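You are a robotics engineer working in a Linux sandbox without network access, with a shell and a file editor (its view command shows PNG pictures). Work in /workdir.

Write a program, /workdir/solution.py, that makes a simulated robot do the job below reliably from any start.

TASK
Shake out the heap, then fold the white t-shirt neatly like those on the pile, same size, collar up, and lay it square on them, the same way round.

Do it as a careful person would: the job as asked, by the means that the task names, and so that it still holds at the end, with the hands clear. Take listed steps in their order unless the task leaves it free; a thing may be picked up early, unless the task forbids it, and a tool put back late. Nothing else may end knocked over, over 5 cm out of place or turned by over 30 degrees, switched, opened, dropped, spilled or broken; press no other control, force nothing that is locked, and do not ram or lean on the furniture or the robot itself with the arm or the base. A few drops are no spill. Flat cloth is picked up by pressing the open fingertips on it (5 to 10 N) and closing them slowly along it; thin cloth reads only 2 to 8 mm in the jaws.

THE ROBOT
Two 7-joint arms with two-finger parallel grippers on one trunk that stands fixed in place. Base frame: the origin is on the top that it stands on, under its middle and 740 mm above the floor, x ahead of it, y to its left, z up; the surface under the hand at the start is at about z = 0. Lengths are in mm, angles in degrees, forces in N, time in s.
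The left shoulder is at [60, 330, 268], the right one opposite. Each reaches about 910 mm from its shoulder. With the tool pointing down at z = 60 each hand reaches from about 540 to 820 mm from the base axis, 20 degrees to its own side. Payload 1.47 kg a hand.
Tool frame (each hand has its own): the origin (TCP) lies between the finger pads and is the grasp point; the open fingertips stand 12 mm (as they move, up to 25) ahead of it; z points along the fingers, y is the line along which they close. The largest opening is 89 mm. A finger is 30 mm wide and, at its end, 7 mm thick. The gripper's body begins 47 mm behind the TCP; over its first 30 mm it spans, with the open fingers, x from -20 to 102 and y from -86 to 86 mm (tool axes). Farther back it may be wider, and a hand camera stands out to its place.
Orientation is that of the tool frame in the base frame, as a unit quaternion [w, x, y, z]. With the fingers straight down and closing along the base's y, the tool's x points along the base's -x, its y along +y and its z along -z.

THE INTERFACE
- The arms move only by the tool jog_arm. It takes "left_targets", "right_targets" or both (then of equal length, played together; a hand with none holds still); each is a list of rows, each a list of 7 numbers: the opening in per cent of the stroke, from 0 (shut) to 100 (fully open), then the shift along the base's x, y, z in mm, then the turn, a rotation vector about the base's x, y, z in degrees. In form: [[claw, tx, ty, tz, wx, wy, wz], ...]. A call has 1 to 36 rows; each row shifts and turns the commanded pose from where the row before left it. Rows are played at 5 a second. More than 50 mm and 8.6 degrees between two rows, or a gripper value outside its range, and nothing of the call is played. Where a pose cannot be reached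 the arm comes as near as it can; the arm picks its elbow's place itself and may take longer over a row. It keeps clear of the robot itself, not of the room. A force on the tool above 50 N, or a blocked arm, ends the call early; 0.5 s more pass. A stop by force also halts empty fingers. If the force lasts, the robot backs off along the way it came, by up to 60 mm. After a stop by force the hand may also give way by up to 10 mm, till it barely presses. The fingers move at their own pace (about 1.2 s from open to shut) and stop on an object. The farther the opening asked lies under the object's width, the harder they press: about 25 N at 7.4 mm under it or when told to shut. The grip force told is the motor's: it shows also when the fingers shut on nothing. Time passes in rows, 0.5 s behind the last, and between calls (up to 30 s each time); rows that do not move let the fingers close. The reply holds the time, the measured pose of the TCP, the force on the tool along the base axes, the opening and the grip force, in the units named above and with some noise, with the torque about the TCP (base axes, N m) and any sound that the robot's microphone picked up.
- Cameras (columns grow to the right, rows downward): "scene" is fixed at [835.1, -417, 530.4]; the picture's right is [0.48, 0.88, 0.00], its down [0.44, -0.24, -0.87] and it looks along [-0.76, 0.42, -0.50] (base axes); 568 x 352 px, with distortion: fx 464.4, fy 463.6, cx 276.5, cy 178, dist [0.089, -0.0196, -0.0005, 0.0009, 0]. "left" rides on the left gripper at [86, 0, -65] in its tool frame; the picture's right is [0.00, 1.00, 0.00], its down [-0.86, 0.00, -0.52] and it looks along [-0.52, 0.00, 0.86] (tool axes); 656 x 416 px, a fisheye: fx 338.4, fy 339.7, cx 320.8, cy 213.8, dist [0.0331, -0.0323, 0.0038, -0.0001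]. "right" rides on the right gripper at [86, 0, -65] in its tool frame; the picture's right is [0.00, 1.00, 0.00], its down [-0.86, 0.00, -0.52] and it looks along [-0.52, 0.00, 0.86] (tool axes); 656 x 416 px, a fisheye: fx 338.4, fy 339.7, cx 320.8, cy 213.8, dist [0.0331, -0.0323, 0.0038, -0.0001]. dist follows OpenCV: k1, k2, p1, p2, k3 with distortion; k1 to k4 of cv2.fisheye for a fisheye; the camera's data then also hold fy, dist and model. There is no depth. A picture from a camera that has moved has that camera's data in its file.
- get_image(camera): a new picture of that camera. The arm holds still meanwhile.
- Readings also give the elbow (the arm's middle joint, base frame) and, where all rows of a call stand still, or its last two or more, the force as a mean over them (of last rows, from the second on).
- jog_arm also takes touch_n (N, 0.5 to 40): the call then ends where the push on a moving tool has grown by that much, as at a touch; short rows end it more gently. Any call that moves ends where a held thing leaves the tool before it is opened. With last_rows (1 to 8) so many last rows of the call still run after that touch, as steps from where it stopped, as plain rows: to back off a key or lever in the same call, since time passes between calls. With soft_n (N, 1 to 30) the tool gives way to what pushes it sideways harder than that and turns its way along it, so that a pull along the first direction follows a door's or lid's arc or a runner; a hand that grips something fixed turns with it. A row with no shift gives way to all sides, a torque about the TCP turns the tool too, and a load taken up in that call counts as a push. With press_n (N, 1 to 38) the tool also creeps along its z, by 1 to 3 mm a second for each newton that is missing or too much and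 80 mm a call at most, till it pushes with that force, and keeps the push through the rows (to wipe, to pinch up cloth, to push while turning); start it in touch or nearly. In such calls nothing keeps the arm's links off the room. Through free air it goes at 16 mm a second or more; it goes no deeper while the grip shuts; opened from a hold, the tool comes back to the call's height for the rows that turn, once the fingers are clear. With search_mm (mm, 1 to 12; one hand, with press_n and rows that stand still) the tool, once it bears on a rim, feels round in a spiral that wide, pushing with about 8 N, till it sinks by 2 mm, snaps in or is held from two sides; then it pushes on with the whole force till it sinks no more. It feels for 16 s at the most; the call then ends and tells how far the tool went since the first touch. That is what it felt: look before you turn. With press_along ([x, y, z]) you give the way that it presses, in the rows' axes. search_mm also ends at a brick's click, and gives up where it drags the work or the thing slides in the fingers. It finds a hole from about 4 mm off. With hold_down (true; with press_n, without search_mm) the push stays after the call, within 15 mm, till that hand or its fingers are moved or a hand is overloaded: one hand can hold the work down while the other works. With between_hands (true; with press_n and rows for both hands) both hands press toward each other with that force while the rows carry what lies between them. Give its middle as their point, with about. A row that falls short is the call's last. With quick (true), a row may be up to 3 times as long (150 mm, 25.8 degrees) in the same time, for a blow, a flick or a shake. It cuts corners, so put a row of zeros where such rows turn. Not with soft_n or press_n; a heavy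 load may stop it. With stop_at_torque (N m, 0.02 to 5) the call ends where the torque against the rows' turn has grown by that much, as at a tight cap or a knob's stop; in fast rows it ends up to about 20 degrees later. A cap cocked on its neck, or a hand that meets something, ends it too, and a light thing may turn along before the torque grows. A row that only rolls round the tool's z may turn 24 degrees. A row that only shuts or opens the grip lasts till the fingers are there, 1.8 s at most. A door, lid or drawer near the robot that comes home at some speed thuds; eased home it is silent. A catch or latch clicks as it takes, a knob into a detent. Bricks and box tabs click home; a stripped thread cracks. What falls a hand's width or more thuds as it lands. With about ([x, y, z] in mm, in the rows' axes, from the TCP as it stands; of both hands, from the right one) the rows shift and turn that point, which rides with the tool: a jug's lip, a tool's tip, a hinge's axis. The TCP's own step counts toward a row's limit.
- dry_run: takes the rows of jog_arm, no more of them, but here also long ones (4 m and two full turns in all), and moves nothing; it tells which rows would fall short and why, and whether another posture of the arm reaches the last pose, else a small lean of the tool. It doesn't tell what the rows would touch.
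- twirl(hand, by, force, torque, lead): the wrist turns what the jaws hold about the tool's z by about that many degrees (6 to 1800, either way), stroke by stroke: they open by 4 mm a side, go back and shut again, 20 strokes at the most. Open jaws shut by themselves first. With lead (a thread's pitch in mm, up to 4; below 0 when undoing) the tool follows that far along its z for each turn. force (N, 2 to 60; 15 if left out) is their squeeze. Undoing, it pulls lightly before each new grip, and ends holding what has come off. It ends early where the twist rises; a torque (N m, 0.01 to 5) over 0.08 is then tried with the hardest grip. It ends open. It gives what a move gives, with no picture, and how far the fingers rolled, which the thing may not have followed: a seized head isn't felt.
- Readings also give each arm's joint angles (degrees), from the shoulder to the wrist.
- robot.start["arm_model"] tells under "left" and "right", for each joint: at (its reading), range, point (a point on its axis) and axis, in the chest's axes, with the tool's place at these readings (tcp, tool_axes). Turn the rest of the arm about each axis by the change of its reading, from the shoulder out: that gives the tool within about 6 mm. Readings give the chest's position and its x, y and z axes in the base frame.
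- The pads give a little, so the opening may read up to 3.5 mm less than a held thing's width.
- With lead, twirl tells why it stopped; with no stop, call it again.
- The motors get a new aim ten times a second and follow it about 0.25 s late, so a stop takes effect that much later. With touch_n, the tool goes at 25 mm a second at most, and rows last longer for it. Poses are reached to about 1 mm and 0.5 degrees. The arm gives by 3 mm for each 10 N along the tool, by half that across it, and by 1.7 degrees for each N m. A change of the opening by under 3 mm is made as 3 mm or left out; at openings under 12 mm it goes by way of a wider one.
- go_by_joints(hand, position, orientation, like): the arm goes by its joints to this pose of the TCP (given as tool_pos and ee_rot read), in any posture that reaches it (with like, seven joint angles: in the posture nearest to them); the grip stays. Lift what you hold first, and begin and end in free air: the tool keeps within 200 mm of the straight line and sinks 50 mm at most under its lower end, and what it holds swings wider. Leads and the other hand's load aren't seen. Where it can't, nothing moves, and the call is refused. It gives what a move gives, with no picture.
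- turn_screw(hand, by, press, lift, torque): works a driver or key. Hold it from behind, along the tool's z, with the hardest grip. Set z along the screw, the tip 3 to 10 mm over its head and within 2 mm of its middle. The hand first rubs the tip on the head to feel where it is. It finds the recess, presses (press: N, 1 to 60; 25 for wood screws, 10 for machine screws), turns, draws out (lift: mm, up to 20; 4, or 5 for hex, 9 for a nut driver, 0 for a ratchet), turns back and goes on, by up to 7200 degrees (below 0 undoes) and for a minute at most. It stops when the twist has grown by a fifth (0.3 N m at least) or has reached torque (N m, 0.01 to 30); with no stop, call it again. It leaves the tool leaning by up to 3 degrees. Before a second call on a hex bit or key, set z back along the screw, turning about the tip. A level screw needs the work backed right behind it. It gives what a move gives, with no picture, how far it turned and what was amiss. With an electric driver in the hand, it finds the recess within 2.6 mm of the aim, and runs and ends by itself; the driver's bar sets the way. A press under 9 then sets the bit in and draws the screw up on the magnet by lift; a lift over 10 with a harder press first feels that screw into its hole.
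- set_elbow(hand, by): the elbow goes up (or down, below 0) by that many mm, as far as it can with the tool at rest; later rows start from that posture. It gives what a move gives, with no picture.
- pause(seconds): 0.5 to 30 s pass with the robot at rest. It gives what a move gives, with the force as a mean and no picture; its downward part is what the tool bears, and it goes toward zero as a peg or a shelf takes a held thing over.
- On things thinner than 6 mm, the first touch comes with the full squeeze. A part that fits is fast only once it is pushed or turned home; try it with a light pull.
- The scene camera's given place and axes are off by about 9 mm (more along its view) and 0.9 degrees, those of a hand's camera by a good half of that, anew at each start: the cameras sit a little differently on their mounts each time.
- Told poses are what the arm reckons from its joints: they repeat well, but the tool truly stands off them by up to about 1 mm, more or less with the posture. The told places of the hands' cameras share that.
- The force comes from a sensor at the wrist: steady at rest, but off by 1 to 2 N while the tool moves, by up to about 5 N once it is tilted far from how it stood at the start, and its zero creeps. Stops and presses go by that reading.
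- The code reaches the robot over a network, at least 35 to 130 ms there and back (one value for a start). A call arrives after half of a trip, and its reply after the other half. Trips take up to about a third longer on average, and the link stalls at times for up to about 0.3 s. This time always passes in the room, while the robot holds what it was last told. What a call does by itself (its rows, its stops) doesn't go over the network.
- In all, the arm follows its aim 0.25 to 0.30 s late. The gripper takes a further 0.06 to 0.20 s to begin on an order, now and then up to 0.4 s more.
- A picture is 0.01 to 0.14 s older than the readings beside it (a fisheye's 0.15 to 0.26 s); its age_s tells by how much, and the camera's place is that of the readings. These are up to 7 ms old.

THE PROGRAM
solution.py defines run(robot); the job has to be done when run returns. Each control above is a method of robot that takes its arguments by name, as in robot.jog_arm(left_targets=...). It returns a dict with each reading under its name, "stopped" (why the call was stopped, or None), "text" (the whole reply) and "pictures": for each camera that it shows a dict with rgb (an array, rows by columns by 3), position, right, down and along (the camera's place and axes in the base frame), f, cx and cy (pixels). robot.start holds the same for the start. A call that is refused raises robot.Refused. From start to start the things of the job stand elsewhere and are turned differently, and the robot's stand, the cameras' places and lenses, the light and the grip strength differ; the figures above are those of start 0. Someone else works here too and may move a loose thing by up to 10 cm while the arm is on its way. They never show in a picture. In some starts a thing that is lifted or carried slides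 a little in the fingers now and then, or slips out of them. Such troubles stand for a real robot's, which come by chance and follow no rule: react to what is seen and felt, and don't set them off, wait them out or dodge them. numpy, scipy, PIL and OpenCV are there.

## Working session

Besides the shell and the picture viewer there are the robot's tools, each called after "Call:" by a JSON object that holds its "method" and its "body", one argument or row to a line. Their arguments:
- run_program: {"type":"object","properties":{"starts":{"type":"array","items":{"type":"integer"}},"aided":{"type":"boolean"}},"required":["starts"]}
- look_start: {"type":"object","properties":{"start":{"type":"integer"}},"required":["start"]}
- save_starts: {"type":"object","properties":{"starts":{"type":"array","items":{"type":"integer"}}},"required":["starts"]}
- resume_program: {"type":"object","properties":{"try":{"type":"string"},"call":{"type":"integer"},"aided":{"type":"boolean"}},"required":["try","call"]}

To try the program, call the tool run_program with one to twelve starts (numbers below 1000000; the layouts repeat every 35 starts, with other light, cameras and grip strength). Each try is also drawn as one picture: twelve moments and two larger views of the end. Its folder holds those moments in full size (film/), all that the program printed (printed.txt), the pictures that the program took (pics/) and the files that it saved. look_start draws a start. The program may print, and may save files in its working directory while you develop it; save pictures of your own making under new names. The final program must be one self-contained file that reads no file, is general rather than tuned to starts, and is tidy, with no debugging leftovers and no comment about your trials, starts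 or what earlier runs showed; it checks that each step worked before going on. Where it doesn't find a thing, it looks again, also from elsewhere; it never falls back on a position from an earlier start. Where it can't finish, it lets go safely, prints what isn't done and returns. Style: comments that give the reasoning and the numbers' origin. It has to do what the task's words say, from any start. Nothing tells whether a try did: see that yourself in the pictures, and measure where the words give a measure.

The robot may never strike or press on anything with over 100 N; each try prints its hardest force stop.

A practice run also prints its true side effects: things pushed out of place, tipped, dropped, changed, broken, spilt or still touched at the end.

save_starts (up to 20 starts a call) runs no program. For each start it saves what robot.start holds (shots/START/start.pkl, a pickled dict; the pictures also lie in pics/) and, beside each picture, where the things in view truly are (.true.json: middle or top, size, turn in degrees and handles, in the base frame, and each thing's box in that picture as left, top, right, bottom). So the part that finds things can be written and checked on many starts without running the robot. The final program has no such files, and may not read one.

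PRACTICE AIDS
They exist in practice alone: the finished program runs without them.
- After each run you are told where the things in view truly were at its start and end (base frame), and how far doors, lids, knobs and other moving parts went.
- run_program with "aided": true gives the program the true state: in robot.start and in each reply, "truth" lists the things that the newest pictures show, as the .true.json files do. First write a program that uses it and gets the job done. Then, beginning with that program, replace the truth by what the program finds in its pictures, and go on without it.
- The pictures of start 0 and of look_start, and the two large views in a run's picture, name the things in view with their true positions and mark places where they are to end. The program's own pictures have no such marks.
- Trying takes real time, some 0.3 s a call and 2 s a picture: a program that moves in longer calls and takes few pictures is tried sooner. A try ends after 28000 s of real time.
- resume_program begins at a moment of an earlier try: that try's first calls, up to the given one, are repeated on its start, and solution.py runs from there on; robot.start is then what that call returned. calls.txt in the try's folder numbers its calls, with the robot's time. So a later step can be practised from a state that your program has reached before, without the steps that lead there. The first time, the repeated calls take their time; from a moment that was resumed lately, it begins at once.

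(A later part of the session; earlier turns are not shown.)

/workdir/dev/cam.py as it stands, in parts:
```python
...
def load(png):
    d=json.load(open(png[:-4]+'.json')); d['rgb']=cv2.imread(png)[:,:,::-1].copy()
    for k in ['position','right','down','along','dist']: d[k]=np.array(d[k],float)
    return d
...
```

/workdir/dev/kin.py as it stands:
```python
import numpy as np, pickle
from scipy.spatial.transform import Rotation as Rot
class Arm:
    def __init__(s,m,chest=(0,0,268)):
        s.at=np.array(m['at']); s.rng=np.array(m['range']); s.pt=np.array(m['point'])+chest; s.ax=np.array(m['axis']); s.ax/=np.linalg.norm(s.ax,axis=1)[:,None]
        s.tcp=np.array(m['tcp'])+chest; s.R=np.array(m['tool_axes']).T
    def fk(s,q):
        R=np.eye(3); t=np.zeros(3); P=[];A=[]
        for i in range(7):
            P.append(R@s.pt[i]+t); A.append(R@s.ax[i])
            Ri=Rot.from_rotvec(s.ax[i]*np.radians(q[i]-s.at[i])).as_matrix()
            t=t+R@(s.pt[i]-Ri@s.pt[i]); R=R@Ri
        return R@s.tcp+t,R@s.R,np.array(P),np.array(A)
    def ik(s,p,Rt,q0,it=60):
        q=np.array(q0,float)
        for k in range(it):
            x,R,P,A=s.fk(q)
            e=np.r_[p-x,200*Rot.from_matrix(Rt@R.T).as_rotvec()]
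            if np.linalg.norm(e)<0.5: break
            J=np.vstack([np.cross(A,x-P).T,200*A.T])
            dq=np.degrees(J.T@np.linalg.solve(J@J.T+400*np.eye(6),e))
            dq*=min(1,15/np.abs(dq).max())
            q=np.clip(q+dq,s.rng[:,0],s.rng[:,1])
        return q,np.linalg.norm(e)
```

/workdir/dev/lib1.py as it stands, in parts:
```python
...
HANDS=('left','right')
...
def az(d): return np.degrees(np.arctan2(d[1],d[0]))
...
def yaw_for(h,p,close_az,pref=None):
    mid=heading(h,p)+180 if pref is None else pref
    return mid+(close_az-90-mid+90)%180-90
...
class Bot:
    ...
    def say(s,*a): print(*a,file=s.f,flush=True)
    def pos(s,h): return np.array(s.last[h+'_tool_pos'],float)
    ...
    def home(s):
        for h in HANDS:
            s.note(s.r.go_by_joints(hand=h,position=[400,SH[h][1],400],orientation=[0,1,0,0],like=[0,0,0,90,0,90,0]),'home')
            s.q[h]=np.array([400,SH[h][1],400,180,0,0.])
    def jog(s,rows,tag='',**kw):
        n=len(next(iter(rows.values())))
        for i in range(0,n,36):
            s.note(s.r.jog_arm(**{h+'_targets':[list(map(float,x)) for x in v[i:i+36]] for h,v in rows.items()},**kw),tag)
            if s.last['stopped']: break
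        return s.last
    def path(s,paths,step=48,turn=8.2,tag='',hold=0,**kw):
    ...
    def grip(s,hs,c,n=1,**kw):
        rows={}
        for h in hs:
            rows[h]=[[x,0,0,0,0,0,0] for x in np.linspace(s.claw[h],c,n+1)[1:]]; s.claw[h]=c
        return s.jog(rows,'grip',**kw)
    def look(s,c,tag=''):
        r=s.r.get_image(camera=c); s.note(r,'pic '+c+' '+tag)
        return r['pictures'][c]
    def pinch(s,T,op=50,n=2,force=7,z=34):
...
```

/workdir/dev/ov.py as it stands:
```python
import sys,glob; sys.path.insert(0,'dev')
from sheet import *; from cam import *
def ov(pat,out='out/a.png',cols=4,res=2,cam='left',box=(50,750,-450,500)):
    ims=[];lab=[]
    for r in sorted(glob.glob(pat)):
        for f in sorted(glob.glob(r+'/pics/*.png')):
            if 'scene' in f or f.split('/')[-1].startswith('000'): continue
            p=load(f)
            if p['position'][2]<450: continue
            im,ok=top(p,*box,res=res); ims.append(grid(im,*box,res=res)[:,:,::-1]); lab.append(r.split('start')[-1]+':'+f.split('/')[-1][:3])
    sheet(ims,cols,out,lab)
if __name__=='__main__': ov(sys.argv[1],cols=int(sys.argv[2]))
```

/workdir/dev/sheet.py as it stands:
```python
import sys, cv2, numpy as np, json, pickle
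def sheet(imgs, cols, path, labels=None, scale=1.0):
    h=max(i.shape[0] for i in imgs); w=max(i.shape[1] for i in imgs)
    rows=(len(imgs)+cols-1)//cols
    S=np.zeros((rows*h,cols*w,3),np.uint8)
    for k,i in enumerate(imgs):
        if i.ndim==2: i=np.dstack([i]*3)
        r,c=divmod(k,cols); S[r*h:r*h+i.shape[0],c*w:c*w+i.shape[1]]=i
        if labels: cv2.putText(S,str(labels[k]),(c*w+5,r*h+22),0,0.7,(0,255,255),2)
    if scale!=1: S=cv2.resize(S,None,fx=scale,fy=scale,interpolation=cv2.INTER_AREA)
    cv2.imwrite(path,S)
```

View /workdir/out/a.png

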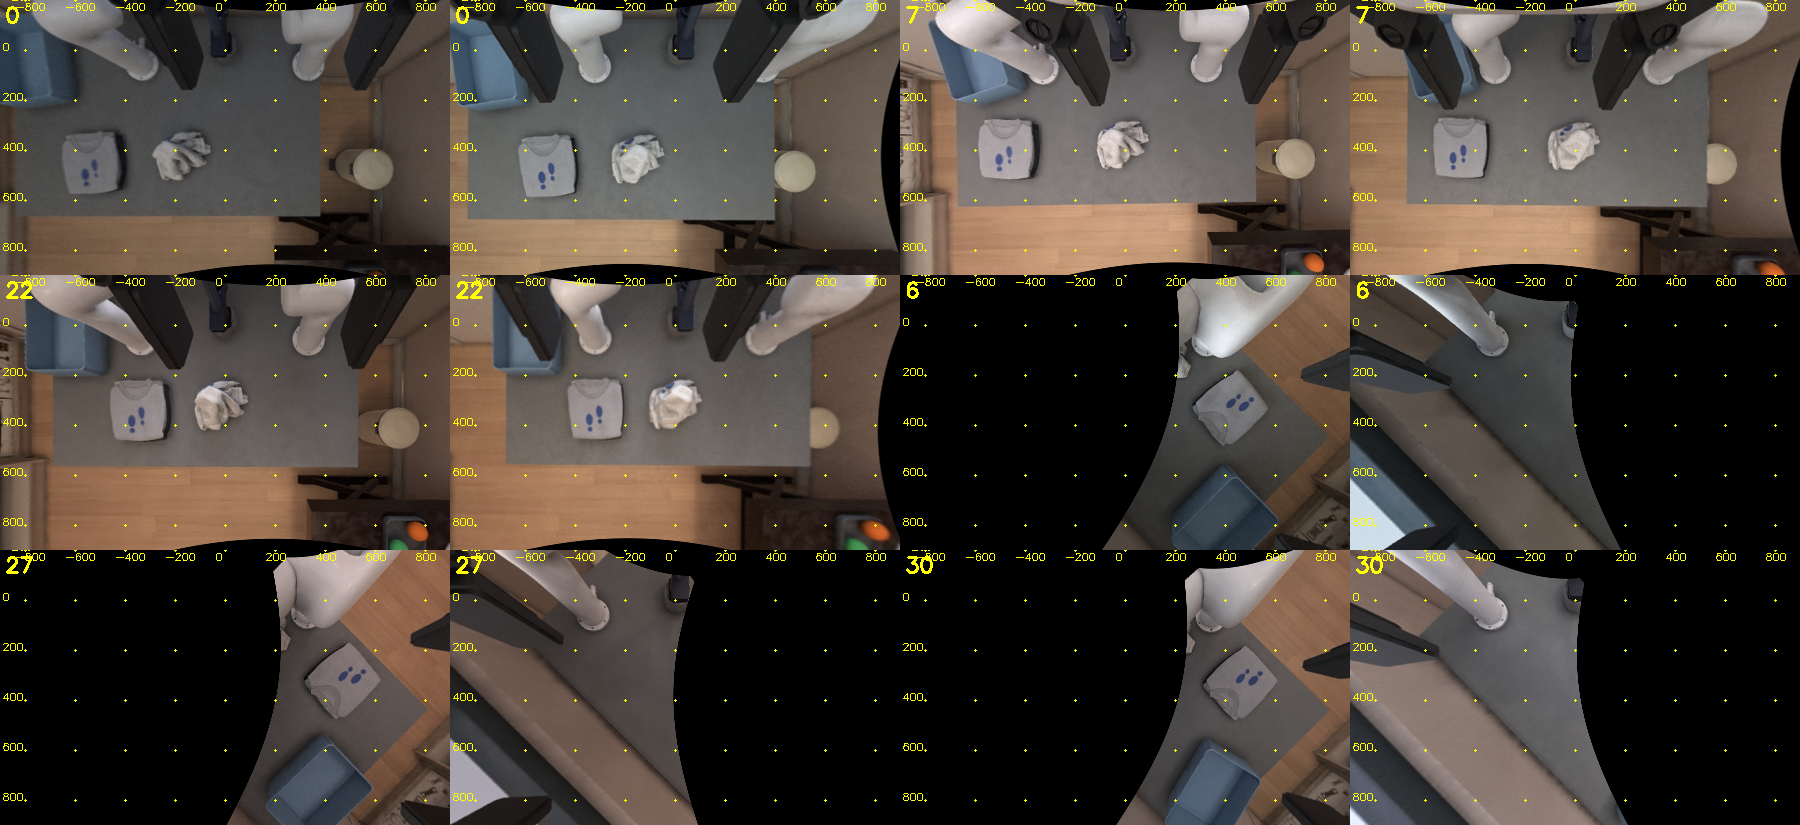

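```bash
cd /workdir
cat > dev/vis1.py <<'E'
from scipy import ndimage as ndi
X0,Y0,RES,NX,NY=-100.,-900.,2.,500,900
GX,GY=np.meshgrid(X0+RES*np.arange(NX),Y0+RES*np.arange(NY),indexing='ij')
def project(p,P):
    D=np.asarray(P,float)-p['position']; x,y,z=D@p['right'],D@p['down'],D@p['along']; k=p['dist']
    r=np.hypot(x,y)+1e-9; t=np.arctan2(r,z); t2=t*t
    td=np.where(t<1.12,t*(1+t2*(k[0]+t2*(k[1]+t2*(k[2]+t2*k[3])))),50)
    return np.stack([p['f']*x/r*td+p['cx'],p['fy']*y/r*td+p['cy']],-1)
def topview(p,z=0):
    m=project(p,np.stack([GX,GY,np.full(GX.shape,z)],-1)).astype(np.float32)
    im=cv2.remap(p['rgb'],m[...,0],m[...,1],cv2.INTER_CUBIC).astype(np.float32)
    return im,(m[...,0]>2)&(m[...,0]<653)&(m[...,1]>2)&(m[...,1]<400)
def cell(P): return np.stack([(np.asarray(P)[...,1]-Y0)/RES,(np.asarray(P)[...,0]-X0)/RES],-1)
def whiteness(im,ok,region):
    L=np.log(cv2.GaussianBlur(im,(0,0),0.8).clip(1)+4)
    a,b=(GX-350)/400,GY/500
    B=np.stack([np.ones_like(a),a,b,a*a,a*b,b*b],-1)
    s=(slice(None,None,4),)*2; sel=(ok&region)[s]; A,l=B[s][sel],L[s][sel]
    g=l.mean(1); chroma=l[:,0]-l[:,2]
    keep=(g<np.percentile(g,60))&(g>np.percentile(g,8))&(abs(chroma-np.median(chroma))<0.1)
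    for tol in (0.2,0.12,0.09,0.08):
        c=np.linalg.lstsq(A[keep],l[keep],rcond=None)[0]; keep=(abs(l-A@c)<tol).all(1)
    return L-B@c
def shirt_mask(p,z=5):
    im,ok=topview(p,z)
    region=(GX>150)&(GX<560)&(GY>-270)&(GY<360)
    R=whiteness(im,ok,region); W=R.min(2)
    thr=0.5*np.median(W[region&(W>0.25)])
    m=(W>thr)&ok&(GX>125)
    blue=(R[...,2]-R[...,0]>0.3)&ok
    m=ndi.binary_opening(m,iterations=1)
    lab,n=ndi.label(m); k=np.argmax(ndi.sum(region,lab,range(1,n+1)))+1
    m=ndi.binary_fill_holes(ndi.binary_closing(lab==k,iterations=2))
    return m,blue&m,im
HALF=np.array([[0,3],[55,0],[160,30],[243,82],[205,168],[164,150],[164,452],[0,452]],float)
OUTLINE=np.vstack([HALF,HALF[::-1]*[-1,1]])
class Pose:
    "origin = middle of top edge; e = down the shirt; s = sideways"
    def __init__(s,o,ang): s.o=np.array(o,float); s.ang=ang; s.e=uv(ang); s.s=uv(ang+90)
    def at(s,u,v): return s.o+np.multiply.outer(u,s.s)+np.multiply.outer(v,s.e)
    def uv(s,P): D=np.asarray(P)-s.o; return D@s.s,D@s.e
def fit_shirt(m):
    k=3; small=cv2.resize(m.astype(np.float32),None,fx=1/k,fy=1/k,interpolation=cv2.INTER_AREA); best=(-1e9,)
    N=55
    for ang in range(0,360,3):
        P=Pose(-230*uv(ang),ang); T=np.zeros((2*N+1,2*N+1),np.float32)
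        px=lambda Q:np.round((P.at(Q[:,0],Q[:,1])[:,::-1]/(k*RES)+N)*16).astype(np.int32)
        cv2.fillPoly(T,[px(OUTLINE)],0.8,shift=4)
        cv2.fillPoly(T,[px(np.array([[-164,100],[164,100],[164,452],[-164,452.]]))],1.0,shift=4)
        S=cv2.filter2D(small-0.25,-1,T,borderType=cv2.BORDER_CONSTANT); i,j=np.unravel_index(S.argmax(),S.shape)
        if S[i,j]>best[0]: best=(S[i,j],ang,np.array([X0+RES*(k*i+1),Y0+RES*(k*j+1)]))
    return Pose(best[2]-230*uv(best[1]),best[1])
def profile(m,P,us,vs):
    U,V=np.meshgrid(us,vs); c=cell(P.o+U[...,None]*P.s+V[...,None]*P.e).astype(np.float32)
    return cv2.remap(m.astype(np.float32),c[...,0],c[...,1],cv2.INTER_LINEAR)>0.5
def refine(m,P,v0=210,v1=400):
    us=np.arange(-300,301.); 
    for _ in range(2):
        vs=np.arange(v0,v1,5.); M=profile(m,P,us,vs); ok=M.any(1)
        lo=us[M.argmax(1)][ok]; hi=us[::-1][M[:,::-1].argmax(1)][ok]
        a,b=np.polyfit(vs[ok],(lo+hi)/2,1); P=Pose(P.at(b,0),P.ang+np.degrees(np.arctan(a)))
    return P,np.median(hi-lo)
def edge_v(m,P,u,top=True):
    vs=np.arange(-100,560.); M=profile(m,P,np.array([u-8,u,u+8]),vs).sum(1)>=2
    return vs[M][0] if top else vs[M][-1]
def edge_u(m,P,v,side):
    us=np.arange(-320,321.); M=profile(m,P,us,np.array([v-8,v,v+8])).sum(0)>=2
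    return us[M][-1] if side>0 else us[M][0]
E
python3 - <<'E'
import sys,glob,time; sys.path.insert(0,'dev')
from sheet import *; from cam import load
exec(open('dev/lib1.py').read()+open('dev/vis1.py').read())
ims=[]
for f in ['10/pics/029','10/pics/046','11/pics/028','11/pics/045','35/pics/029','35/pics/045']:
    p=load(f'runs/007_start{f}_left.png'); t=time.time()
    m,blue,im=shirt_mask(p); P=fit_shirt(m); P,w=refine(m,P,220,380)
    print(f,P.o.round(),round(P.ang),w,blue.sum(),[edge_v(m,P,u) for u in (-140,0,140)],edge_v(m,P,0,False),round(time.time()-t,2))
    im=im.clip(0,255).astype(np.uint8)[:,:,::-1].copy()
    cv2.drawContours(im,cv2.findContours(m.astype(np.uint8),0,1)[0],-1,(0,0,255),1)
    cv2.polylines(im,[cell(P.at(*OUTLINE.T)).astype(np.int32)],True,(0,255,0))
    ims.append(im[110:420,300:630])
sheet(ims,6,'out/a.png')
E
```

```text
10/pics/029 [671.  46.] 186 335.0 0 [np.float64(66.0), np.float64(77.0), np.float64(93.0)] 442.0 0.44
10/pics/046 [128.  13.] 2 319.0 335 [np.float64(85.0), np.float64(63.0), np.float64(72.0)] 453.0 0.41
11/pics/028 [702.  55.] 179 348.5 0 [np.float64(85.0), np.float64(76.0), np.float64(83.0)] 439.0 0.41
11/pics/045 [183.  81.] 355 336.0 335 [np.float64(29.0), np.float64(3.0), np.float64(69.0)] 410.0 0.41
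35/pics/029 [441. 308.] 274 298.0 141 [np.float64(169.0), np.float64(97.0), np.float64(35.0)] 443.0 0.44
35/pics/045 [144.  34.] 360 337.0 324 [np.float64(57.0), np.float64(62.0), np.float64(60.0)] 449.0 0.43
```

View /workdir/out/a.png

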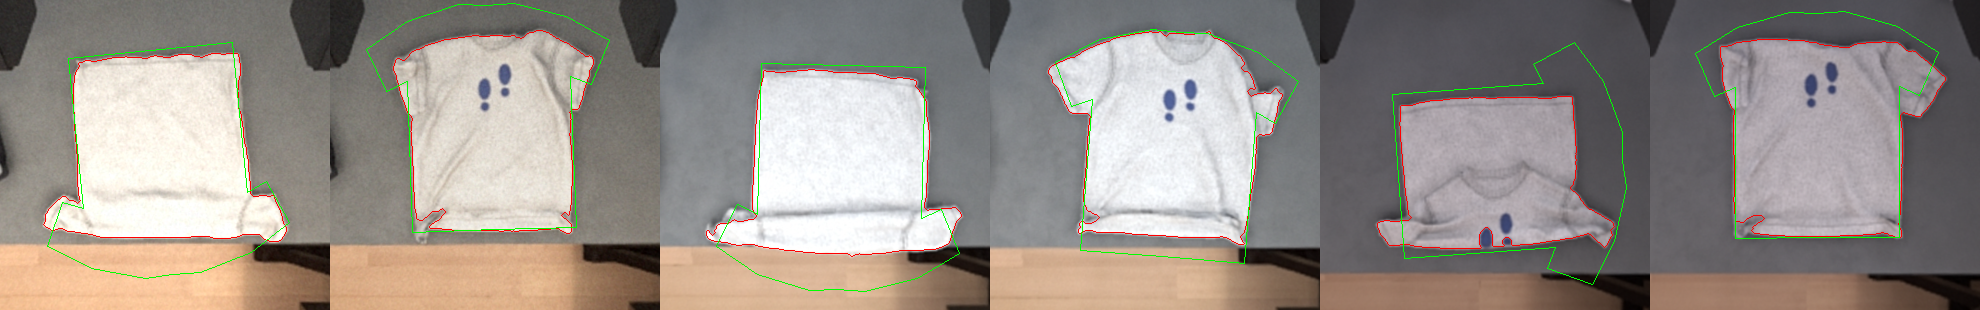

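```bash
cd /workdir; cat > dev/e6.py <<'E'
def view(b):
    for k in HANDS: b.claw[k]=100
    b.path({h:[[*b.pos(h)[:2],max(130,b.pos(h)[2])],q] for h,q in (('left',[350,30,630,180,31,0]),('right',[380,-420,560,180,20,0]))},tag='view')
    m,blue,im=shirt_mask(b.look('left','over')); return m
def flap(b,h,P,u,v,f):
    s=np.sign(u); p0=P.at(u,v); p1=P.at(s*(2*f-abs(u)),v); d=abs(u)-f; out=s*P.s
    b.pinch({h:(p0,az(out))},n=1); y=b.q[h][3]
    b.path({h:[[*(p0+(p1-p0)*0.2),25+0.45*d,y,0,0],[*(p0+(p1-p0)*0.5),25+0.75*d,y,*(10*out)],[*(p0+(p1-p0)*0.8),30+0.45*d,y,*(25*out)],[*p1,38,y,*(35*out)]]},tag='T fold',step=35)
    b.grip([h],30)
    b.path({h:[[*(p1-35*out),80],[*(p1-45*out),150]]},tag='T off')
def run(robot):
    b=Bot(robot)
    m=view(b); P,w=refine(m,fit_shirt(m),220,380)
    T={}
    for u in (-140,140):
        p=P.at(u,edge_v(m,P,u)+13); T['left' if p[1]>P.o[1] else 'right']=(p,P.ang)
    span=np.linalg.norm(T['left'][0]-T['right'][0])-10
    b.pinch(T,n=1); yaw={h:yaw_for(h,[0,0],0,b.q[h][3]) for h in HANDS}; yc=30
    def both(x,z,lx,k=0): return {'left':[x,yc+span/2-k,z,yaw['left'],lx,0],'right':[x,yc-span/2+k,z,yaw['right'],lx,0]}
    def go(seq,**kw): b.path({h:[q[h] for q in seq] for h in HANDS},**kw)
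    go([both(300,250,0,10),both(400,530,10,0)],tag='T lift')
    b.jog({h:[[0,60,0,0,0,0,0],[0,0,0,0,0,0,0],[0,-60,0,0,0,0,0],[0,0,0,0,0,0,0]]*1 for h in HANDS},'T shake',quick=True)
    go([both(150,500,-30),both(150,480,-30),both(200,420,-30),both(560,60,-35),both(590,33,-35)],tag='T lay')
    b.grip(HANDS,35)
    b.path({h:[[*(b.pos(h)[:2]+[35,0]),80]] for h in HANDS})
    m=view(b); P,w=refine(m,fit_shirt(m),220,380); v0=edge_v(m,P,0); P=Pose(P.at(0,v0),P.ang); L=edge_v(m,P,0,False)
    b.say('pose',P.o,P.ang,'w',w,'L',L)
    f=108
    for side in (1,-1):
        own='left' if (side*P.s)[1]>0 else 'right'; other='right' if own=='left' else 'left'
        vs=np.arange(60,125,5); us=np.array([abs(edge_u(m,P,v,side)) for v in vs]); k=np.argmax(us)
        flap(b,own,P,side*(us[k]-14),vs[k],f)
        view(b)
        flap(b,other,P,edge_u(m,P,L-45,side)-side*13,L-45,f)
        m=view(b)
    T={}
    for u in (-82,82):
        p=P.at(u,edge_v(m,P,u)+13); T['left' if p[1]>P.o[1] else 'right']=(p,P.ang)
    b.pinch(T,n=1); d=232; e=P.e
    b.path({h:[[*(T[h][0]+e*2*d*a),z,b.q[h][3],*(-l*e)] for a,z,l in ((0.2,25+0.45*d,0),(0.5,25+0.8*d,0),(0.8,35+0.45*d,5),(0.98,50,10))] for h in HANDS},tag='T half',step=35)
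    b.grip(HANDS,35)
    view(b)
    b.say('done')
E
cat dev/lib1.py dev/vis1.py dev/e6.py > solution.py; tail -2 runs/007_start11/calls.txt
```

```text
32 87.5 s jog_arm
33 87.5 s get_image
```

Call:
{"method": "resume_program", "body": {
  "try": "007_start11",
  "call": 33,
  "aided": true
}}

```text
start 11: the program crashed; ended at 116 s after 13 calls; force stops 0; side effects: none; picture: runs/009_start11/film.png
truly, at the start (base frame, mm): white t-shirt middle [386.0, -70.0, 36.0], its own corners (two of the hem, then the upper outer ends) [[399.0, -139.0, 2.0], [369.0, -94.0, 2.0], [384.0, 38.0, 1.0], [463.0, -97.0, 11.0]], the middle of its top edge [393.0, -32.0, 40.0], 16% lying open; folded grey t-shirt middle [406.0, -427.0, 31.0], turned 95.0 degrees; folded black t-shirt middle [404.0, -422.0, 10.0], turned 92.0 degrees
truly, at the end (base frame, mm): white t-shirt middle [416.0, 25.0, 8.0], its own corners (two of the hem, then the upper outer ends) [[180.0, -113.0, 2.0], [214.0, 180.0, 2.0], [496.0, 172.0, 1.0], [513.0, -159.0, 6.0]], the middle of its top edge [518.0, 22.0, 22.0], 77% lying open; folded black t-shirt middle [404.0, -422.0, 10.0], turned 92.0 degrees; folded grey t-shirt middle [406.0, -427.0, 31.0], turned 95.0 degrees
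Traceback (most recent call last):
  File "solution.py", line 188, in run
    flap(b,own,P,side*(us[k]-14),vs[k],f)
    ~~~~^^^^^^^^^^^^^^^^^^^^^^^^^^^^^^^^^
  File "solution.py", line 163, in flap
    b.pinch({h:(p0,az(out))},n=1); y=b.q[h][3]
    ~~~~~~~^^^^^^^^^^^^^^^^^^^^^^
  File "solution.py", line 80, in pinch
    s.path(P,tag='approach')
    ~~~~~~^^^^^^^^^^^^^^^^^^
  File "solution.py", line 65, in path
    return s.jog(rows,tag,**kw)
           ~~~~~^^^^^^^^^^^^^^^
  File "solution.py", line 45, in jog
    s.note(s.r.jog_arm(**{h+'_targets':[list(map(float,x)) for x in v[i:i+36]] for h,v in rows.items()},**kw),tag)
           ~~~~~~~~~~~^^^^^^^^^^^^^^^^^^^^^^^^^^^^^^^^^^^^^^^^^^^^^^^^^^^^^^^^^^^^^^^^^^^^^^^^^^^^^^^^^^^^^^^
Refused: row 1 steps farther than a row can; nothing moved
```

```bash
cd /workdir; ls runs | tail -1;  python3 dev/ov.py 'runs/009_*' 4;  cut -c1-220 runs/009_*/log.txt | grep -v -e own -e view -e pic
```

```text
009_start11
3 [   6] t=93.6 approach L[270,216,34] w44.4 F[0,0,0] e[35,384,560] R[208,-61,33] w44.7 F[0,0,0] e[64,-303,564] 
4 [  10] t=95.0 press L[272,214,26] w44.7 F[0,1,5] e[47,372,562] R[210,-60,25] w45.6 F[1,-2,7] e[72,-296,563] 
5 [  38] t=100.6 grip L[273,214,27] w3.3 F[1,0,7] e[45,374,562] R[209,-60,27] w3.9 F[0,0,7] e[71,-297,564] 
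6 [  51] t=103.7 T lift L[398,167,527] w3.3 F[0,1,0] e[48,362,564] R[399,-108,527] w3.9 F[0,0,-1] e[61,-326,566] 
7 [  58] t=105.9 T shake L[398,168,527] w3.3 F[0,0,0] e[47,362,564] R[400,-108,528] w3.9 F[0,0,0] e[62,-325,566] 
8 [  77] t=111.5 T lay L[590,166,34] w3.3 F[0,0,1] e[330,234,349] R[589,-106,35] w3.6 F[0,0,0] e[338,-235,317] 
9 [  83] t=113.7 grip L[590,166,34] w31.2 F[0,0,0] e[330,234,349] R[589,-106,33] w30.9 F[1,0,0] e[338,-235,317] 
10 [  86] t=114.5  L[607,166,58] w31.2 F[0,0,0] e[344,252,312] R[595,-106,42] w30.9 F[0,0,0] e[342,-237,289]  right hand out of reach, approached as far as the arm can: row 1 (row 1: the arm is stretched; short by 19.0 m
pose [550.7496352  176.35051208] 188.05926573770589 w 83.0 L 384.0
```

View /workdir/out/a.png

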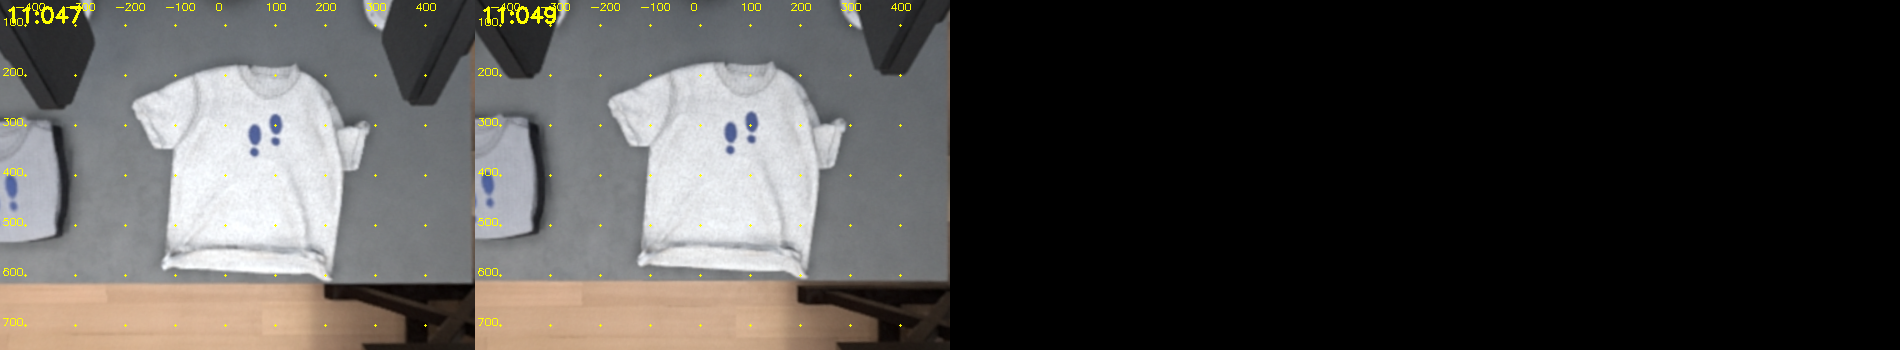

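```bash
cd /workdir; ls runs/009_start11/film runs/009_start11/pics | tr '\n' ' '; python3 - <<'E'
import sys,glob; sys.path.insert(0,'dev')
from sheet import *
f=sorted(glob.glob('runs/009_start11/film/*.png'))
g=sorted(glob.glob('runs/009_start11/pics/*left.png'))
sheet([cv2.imread(x)[100:,:] if 'film' in x else cv2.imread(x) for x in f[3:9]]+[cv2.imread(g[-1])[:,40:608][:252+100]],4,'out/a.png')
E
```

```text
runs/009_start11/film: 00_0s.png 01_18s.png 02_25s.png 03_35s.png 04_48s.png 05_54s.png 06_67s.png 07_73s.png 08_87s.png 09_101s.png 10_106s.png 11_116s.png  runs/009_start11/pics: 047_left.json 047_left.png 049_left.json 049_left.png 063_left.json 063_left.png 
```

View /workdir/out/a.png

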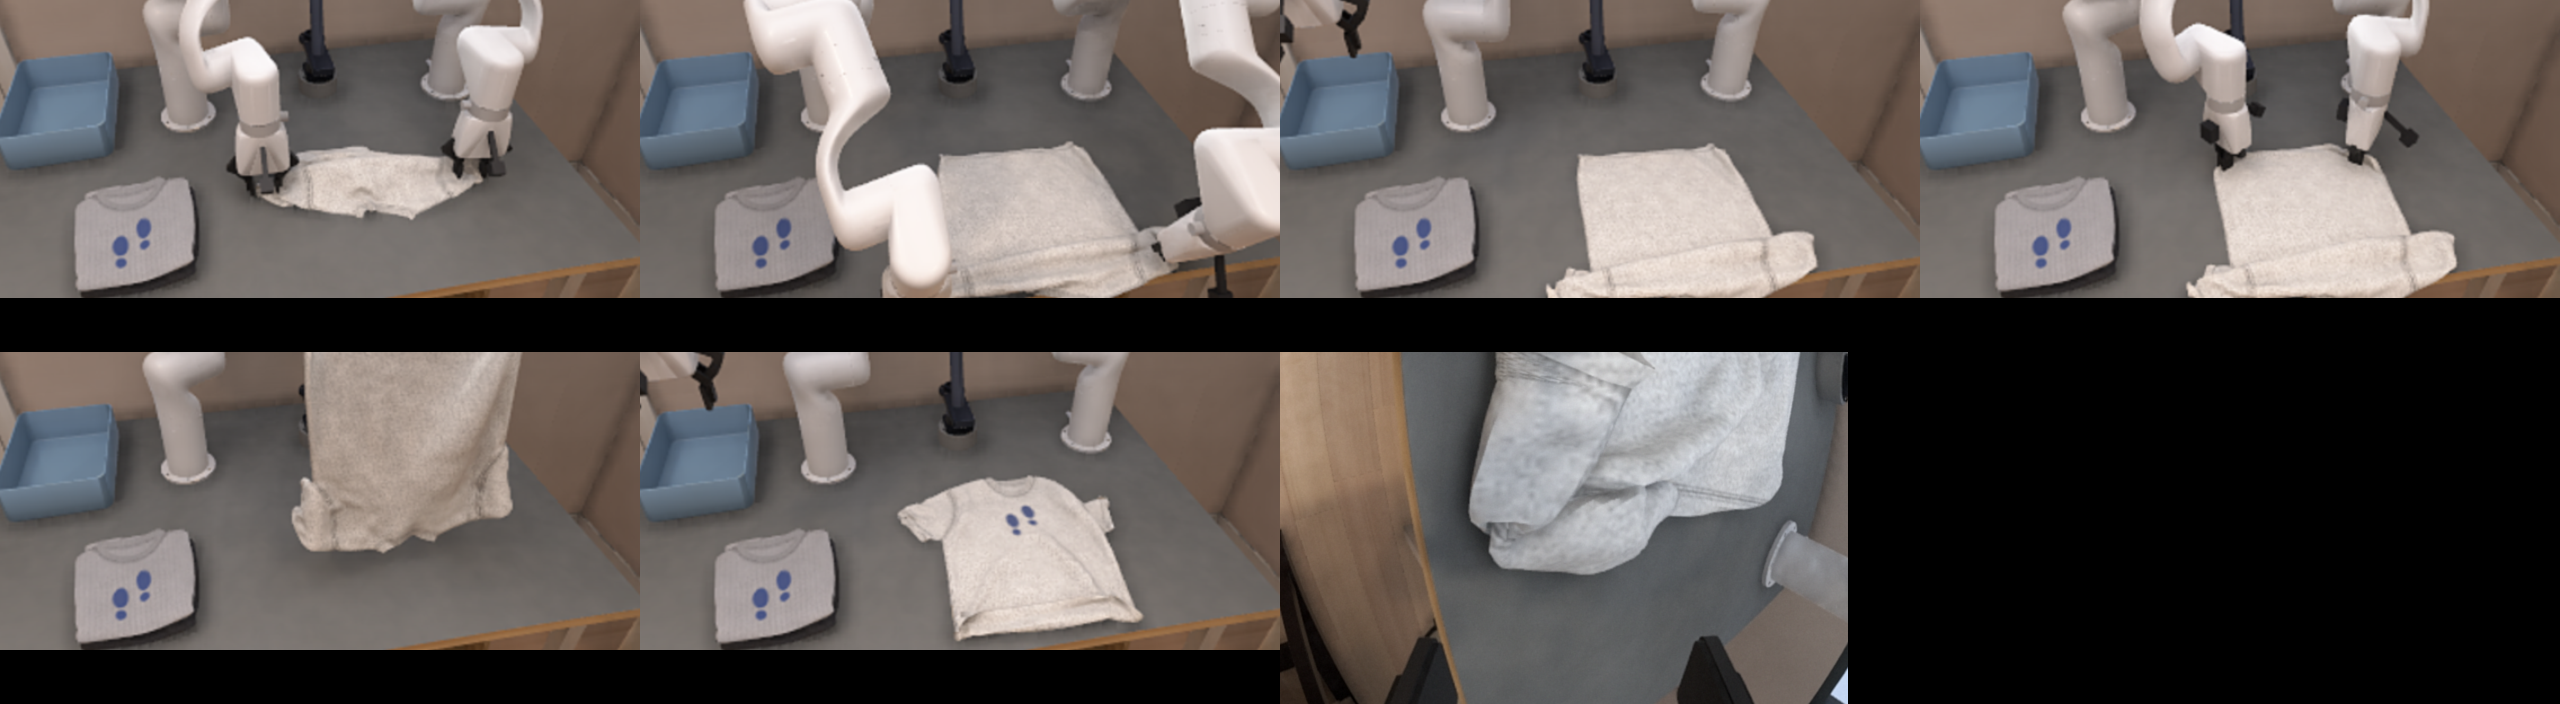

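```bash
cd /workdir
mkdir -p src; cat > src/10_base.py <<'E'
import numpy as np
import cv2
from scipy import ndimage as ndi
from scipy.optimize import least_squares
from scipy.spatial.transform import Rotation

HANDS = ("left", "right")
OTHER = {"left": "right", "right": "left"}


class Trouble(Exception):
    """A step did not work; the shirt may be in any state and has to be looked at again."""


class GiveUp(Exception):
    """The job cannot be finished."""


def way(angle):
    """Unit vector on the table for an angle in degrees."""
    a = np.radians(angle)
    return np.stack([np.cos(a), np.sin(a)], -1)


def angle_of(v):
    v = np.asarray(v)
    return np.degrees(np.arctan2(v[..., 1], v[..., 0]))


def wrap(angle, period=360):
    return (angle + period / 2) % period - period / 2


def norm(v):
    return np.linalg.norm(v, axis=-1)


def unit(v):
    return v / (norm(v)[..., None] + 1e-9)
E
cat > src/40_model.py <<'E'


# ---------------------------------------------------------------- the arms, as a model
# A pose is [x, y, z, yaw, lean_x, lean_y]. At yaw 0 the jaws close along y and the camera
# sits on the -x side; the lean tips the fingers toward +x and +y by so many degrees.

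SHOULDER = {"left": np.array([60.0, 330.0, 268.0]), "right": np.array([60.0, -330.0, 268.0])}
# Link lengths from robot.start["arm_model"]: shoulder to elbow, elbow to wrist, and from
# the wrist along and across the tool to the TCP. The wrist's roll axis stands 12.7 degrees
# off the line from the elbow.
UPPER_ARM, FOREARM, TOOL_ALONG, TOOL_ACROSS, FOREARM_KINK = 297.7, 351.2, 247.0, 76.0, 12.7
WRIST_RANGE = (150.0, 635.0)    # from the shoulder; the joints end at about 130 and 649
ROLL_RANGE = 150.0              # the last joint ends at 175; near that the elbow swings wide
MAST_RADIUS = 40.0              # the post between the arms
BEHIND = -115.0                 # nothing is known of the room behind the robot's own feet
# Balls that cover an arm: upper arm (3), forearm (4), wrist (3), gripper (3), camera, fingers.
BALL_RADII = np.array([65, 65, 62, 60, 55, 52, 52, 50, 46, 44, 44, 42, 42, 26, 24], float)


def rotation(pose):
    pose = np.asarray(pose, float)
    zero = np.zeros_like(pose[..., 0])
    lean = Rotation.from_rotvec(np.stack([pose[..., 5], -pose[..., 4], zero], -1), degrees=True)
    yaw = Rotation.from_rotvec(np.stack([zero, zero, pose[..., 3]], -1), degrees=True)
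    return lean * yaw * Rotation.from_quat([0, 1, 0, 0])


def heading(hand, point):
    return angle_of(np.asarray(point)[..., :2] - SHOULDER[hand][:2])


def arm_shape(hand, poses):
    """The covering balls for each pose (elbow up, as the arm prefers) and the reach to spare."""
    axes = rotation(poses).as_matrix()
    tcp, tool = poses[:, :3], axes[:, :, 2]
    shoulder, up = SHOULDER[hand], np.array([0.0, 0.0, 1.0])
    out = unit((tcp - TOOL_ALONG * tool - shoulder) * [1, 1, 0])
    across = unit(np.cross(np.cross(out, up), tool))
    for _ in range(2):          # the wrist's offset turns with the forearm, so go round twice
        wrist = tcp - TOOL_ALONG * tool - TOOL_ACROSS * across
        to_wrist = wrist - shoulder
        span = norm(to_wrist)
        along = to_wrist / span[:, None]
        side = unit(np.cross(out, up))
        foot = np.clip((span ** 2 + UPPER_ARM ** 2 - FOREARM ** 2) / (2 * span), -UPPER_ARM, UPPER_ARM)
        rise = np.sqrt(UPPER_ARM ** 2 - foot ** 2)
        elbow = shoulder + foot[:, None] * along + rise[:, None] * unit(np.cross(side, along))
        forearm = unit(wrist - elbow)
        roll_axis = forearm - np.tan(np.radians(FOREARM_KINK)) * np.cross(side, forearm)
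        across = unit(unit(roll_axis - np.sum(roll_axis * tool, 1)[:, None] * tool) + 0.5 * across)
    flange, body = tcp - TOOL_ALONG * tool, tcp - 88 * tool
    balls = np.stack(
        [shoulder + (elbow - shoulder) * k for k in (0.3, 0.65, 1)]
        + [elbow + (wrist - elbow) * k for k in (0.25, 0.5, 0.75, 1)]
        + [flange, tcp - 190 * tool, tcp - 140 * tool]
        + [body, body + 42 * axes[:, :, 1], body - 42 * axes[:, :, 1]]
        + [tcp + 90 * axes[:, :, 0] - 70 * tool, tcp - 20 * tool], 1)
    roll = np.abs(poses[:, 3] - 180 - angle_of(out))
    spare = np.minimum.reduce([span - WRIST_RANGE[0], WRIST_RANGE[1] - span,
                               np.sum(to_wrist * out, 1) - 60, 3 * (ROLL_RANGE - roll)])
    return balls, spare


def room_for(hand, poses, room):
    """Least gap (mm) of one arm to its own limits, the robot's fixed parts and the room."""
    balls, spare = arm_shape(hand, poses)
    flat, height = balls[..., :2], balls[..., 2]
    gaps = [norm(flat) - MAST_RADIUS, balls[..., 0] - BEHIND, room.gap(flat, height)]
    for side in HANDS:
        over = np.maximum(height - SHOULDER[side][2], 0)
        column = np.hypot(norm(flat - SHOULDER[side][:2]), over) - 60
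        if side == hand:
            column[:, :7] = np.inf          # the arm itself grows out of this one
        gaps.append(column)
    gap = (np.minimum.reduce(gaps) - BALL_RADII).min(1)
    over_table = (height - BALL_RADII)[:, :-1].min(1)
    return np.minimum.reduce([gap, spare + 10, over_table]), balls


def clearance(tracks, room):
    """Least gap along the tracks of the two hands; a track of one pose is a hand at rest."""
    gaps, balls = zip(*(room_for(hand, tracks[hand], room) for hand in HANDS))
    between = norm(balls[0][:, :, None] - balls[1][:, None]) - BALL_RADII[:, None] - BALL_RADII
    moving = [gap.min() for gap in gaps if len(gap) > 1]
    return min(moving + [between.min()])


def eased(hand, pose, room):
    """The pose, leaning toward or away from the shoulder as little as gives the arm room."""
    pose = np.array(pose, float)
    extra = np.arange(-50, 75, 5.0)
    poses = np.repeat(pose[None], len(extra), 0)
    poses[:, 4:] += extra[:, None] * way(heading(hand, pose))
    gap = room_for(hand, poses, room)[0]
    return poses[np.argmax(np.minimum(gap, 20) - 0.3 * np.abs(extra))]


def yaws_for(hand, point, closing):
    """The hand's yaws that close the jaws along this direction, the easiest first."""
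    middle = heading(hand, point) + 180
    off = wrap(closing - 90 - middle, 180)
    return [middle + k for k in (off, off - 180 * np.sign(off)) if abs(k) < ROLL_RANGE]


def tracks_through(start, stops, step=48.0):
    """Rows for both hands from their start poses through the stops ({hand: pose} each)."""
    now = {hand: np.array(start[hand], float) for hand in HANDS}
    tracks = {hand: [now[hand]] for hand in HANDS}
    moved = {hand for stop in stops for hand in stop}
    for stop in stops:
        change = {hand: np.asarray(stop.get(hand, now[hand]), float) - now[hand] for hand in moved}
        # a row may shift by 50 mm and turn by 8.6 degrees
        count = max(max(norm(d[:3]) / step, norm(d[3:]) / 7.5) for d in change.values())
        count = max(1, int(np.ceil(count)))
        for hand, d in change.items():
            tracks[hand] += [now[hand] + d * k / count for k in range(1, count + 1)]
            now[hand] = now[hand] + d
    return {hand: np.array(track) for hand, track in tracks.items()}
E
cat > dev/tk.py <<'E'
import sys,pickle,time; sys.path.insert(0,'dev')
from kin import Arm
exec(open('src/10_base.py').read()+open('src/40_model.py').read())
np.set_printoptions(precision=0,suppress=True,linewidth=150)
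class Room:
    def gap(s,flat,height): return np.full(height.shape,999.)
d=pickle.load(open('shots/0/start.pkl','rb')); a=Arm(d['arm_model']['left'])
for q in ([400,330,400,180,0,0],[386,72,27,180,0,0],[590,257,36,180,-25,0],[590,166,34,90,-35,0],[245,171,117,100,0,0],[340,190,630,180,28,0],[350,30,630,180,31,0],[150,160,490,180,-30,0],[420,-20,800,180,50,-48],[140,160,30,180,0,0],[640,160,490,180,0,0]):
    q=np.array(q,float); B,sp=arm_shape('left',q[None])
    hd=heading('left',q); j=np.array([-hd,0,0,90,0,90,0.]); R=rotation(q).as_matrix()
    j,e=a.ik(q[:3],R,j,200); P=a.fk(j)[2]
    print(q,'elbow',B[0,2],P[3],'wrist',B[0,6],P[5],'spare',sp,'e',round(e),j,room_for('left',q[None],Room())[0],eased('left',q,Room())[4:])
t=time.time()
for i in range(100): eased('left',q,Room())
print(time.time()-t)
E
python3 dev/tk.py
```

```text
[400. 330. 400. 180.   0.   0.] elbow [-15. 330. 556.] [-15. 330. 556.] wrist [324. 330. 647.] [324. 330. 647.] spare [173.] e 0 [  0. -25.   0. 113.   0.  92.   0.] [38.] [0. 0.]
[386.  72.  27. 180.   0.   0.] elbow [149. 259. 543.] [150. 260. 543.] wrist [326. 119. 274.] [327. 120. 274.] spare [190.] e 0 [ 38.  12.   1. 140.  -0.  27.  39.] [71.] [0. 0.]
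[590. 257.  36. 180. -25.   0.] elbow [306. 301. 433.] [306. 301. 433.] wrist [626. 264. 292.] [626. 264. 292.] spare [65.] e 0 [ 7. 46. -0. 80.  3. 78.  5.] [35.] [-25.   0.]
[590. 166.  34.  90. -35.   0.] elbow [337. 263. 353.] [339. 269. 354.] wrist [671. 182. 279.] [671. 184. 279.] spare [6.] e 0 [ 11.  63.   4.  52.   5.  99. -76.] [16.] [-30.  -1.]
[245. 171. 117. 100.   0.   0.] elbow [-47. 422. 530.] [-38. 432. 530.] wrist [187. 221. 364.] [190. 223. 364.] spare [43.] e 0 [ 44. -39.  -4. 169.  -4.  49. -37.] [6.] [-4.  3.]
[340. 190. 630. 180.  28.   0.] elbow [ -5. 384. 553.] [-25. 359. 552.] wrist [168. 232. 819.] [164. 225. 816.] spare [66.] e 0 [ 24. -27.   8.  81. -11. 102.  27.] [48.] [28.  0.]
[350.  30. 630. 180.  31.   0.] elbow [ 70. 306. 565.] [ 66. 305. 565.] wrist [183.  90. 818.] [181.  89. 816.] spare [23.] e 0 [ 47.  -6.  14.  63. -26. 105.  50.] [33.] [31.  0.]
[150. 160. 490. 180. -30.   0.] elbow [-13. 395. 549.] [  1. 413. 548.] wrist [227. 214. 731.] [234. 221. 727.] spare [130.] e 0 [ 50. -30.  -9. 102.  20. 129.  53.] [40.] [-30.   0.]
[420. -20. 800. 180.  50. -48.] elbow [ 59. 332. 566.] [ 54. 326. 566.] wrist [234. 159. 816.] [233. 158. 816.] spare [35.] e 0 [ 35. -11.   7.  68.   3.  53.  43.] [45.] [ 50. -48.]
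[140. 160.  30. 180.   0.   0.] elbow [  9. 439. 540.] [-29. 425. 536.] wrist [108. 229. 277.] [ 95. 203. 294.] spare [-38.] e 41 [ 55. -35.  21. 181.  24.  31.  52.] [-28.] [-6. 14.]
[640. 160. 490. 180.   0.   0.] elbow [274. 267. 466.] [257. 272. 483.] wrist [567. 181. 737.] [518. 196. 705.] spare [-72.] e 39 [ 16.  34.   0.  30.  -0. 110.  16.] [-62.] [19. -6.]
0.052900075912475586
```

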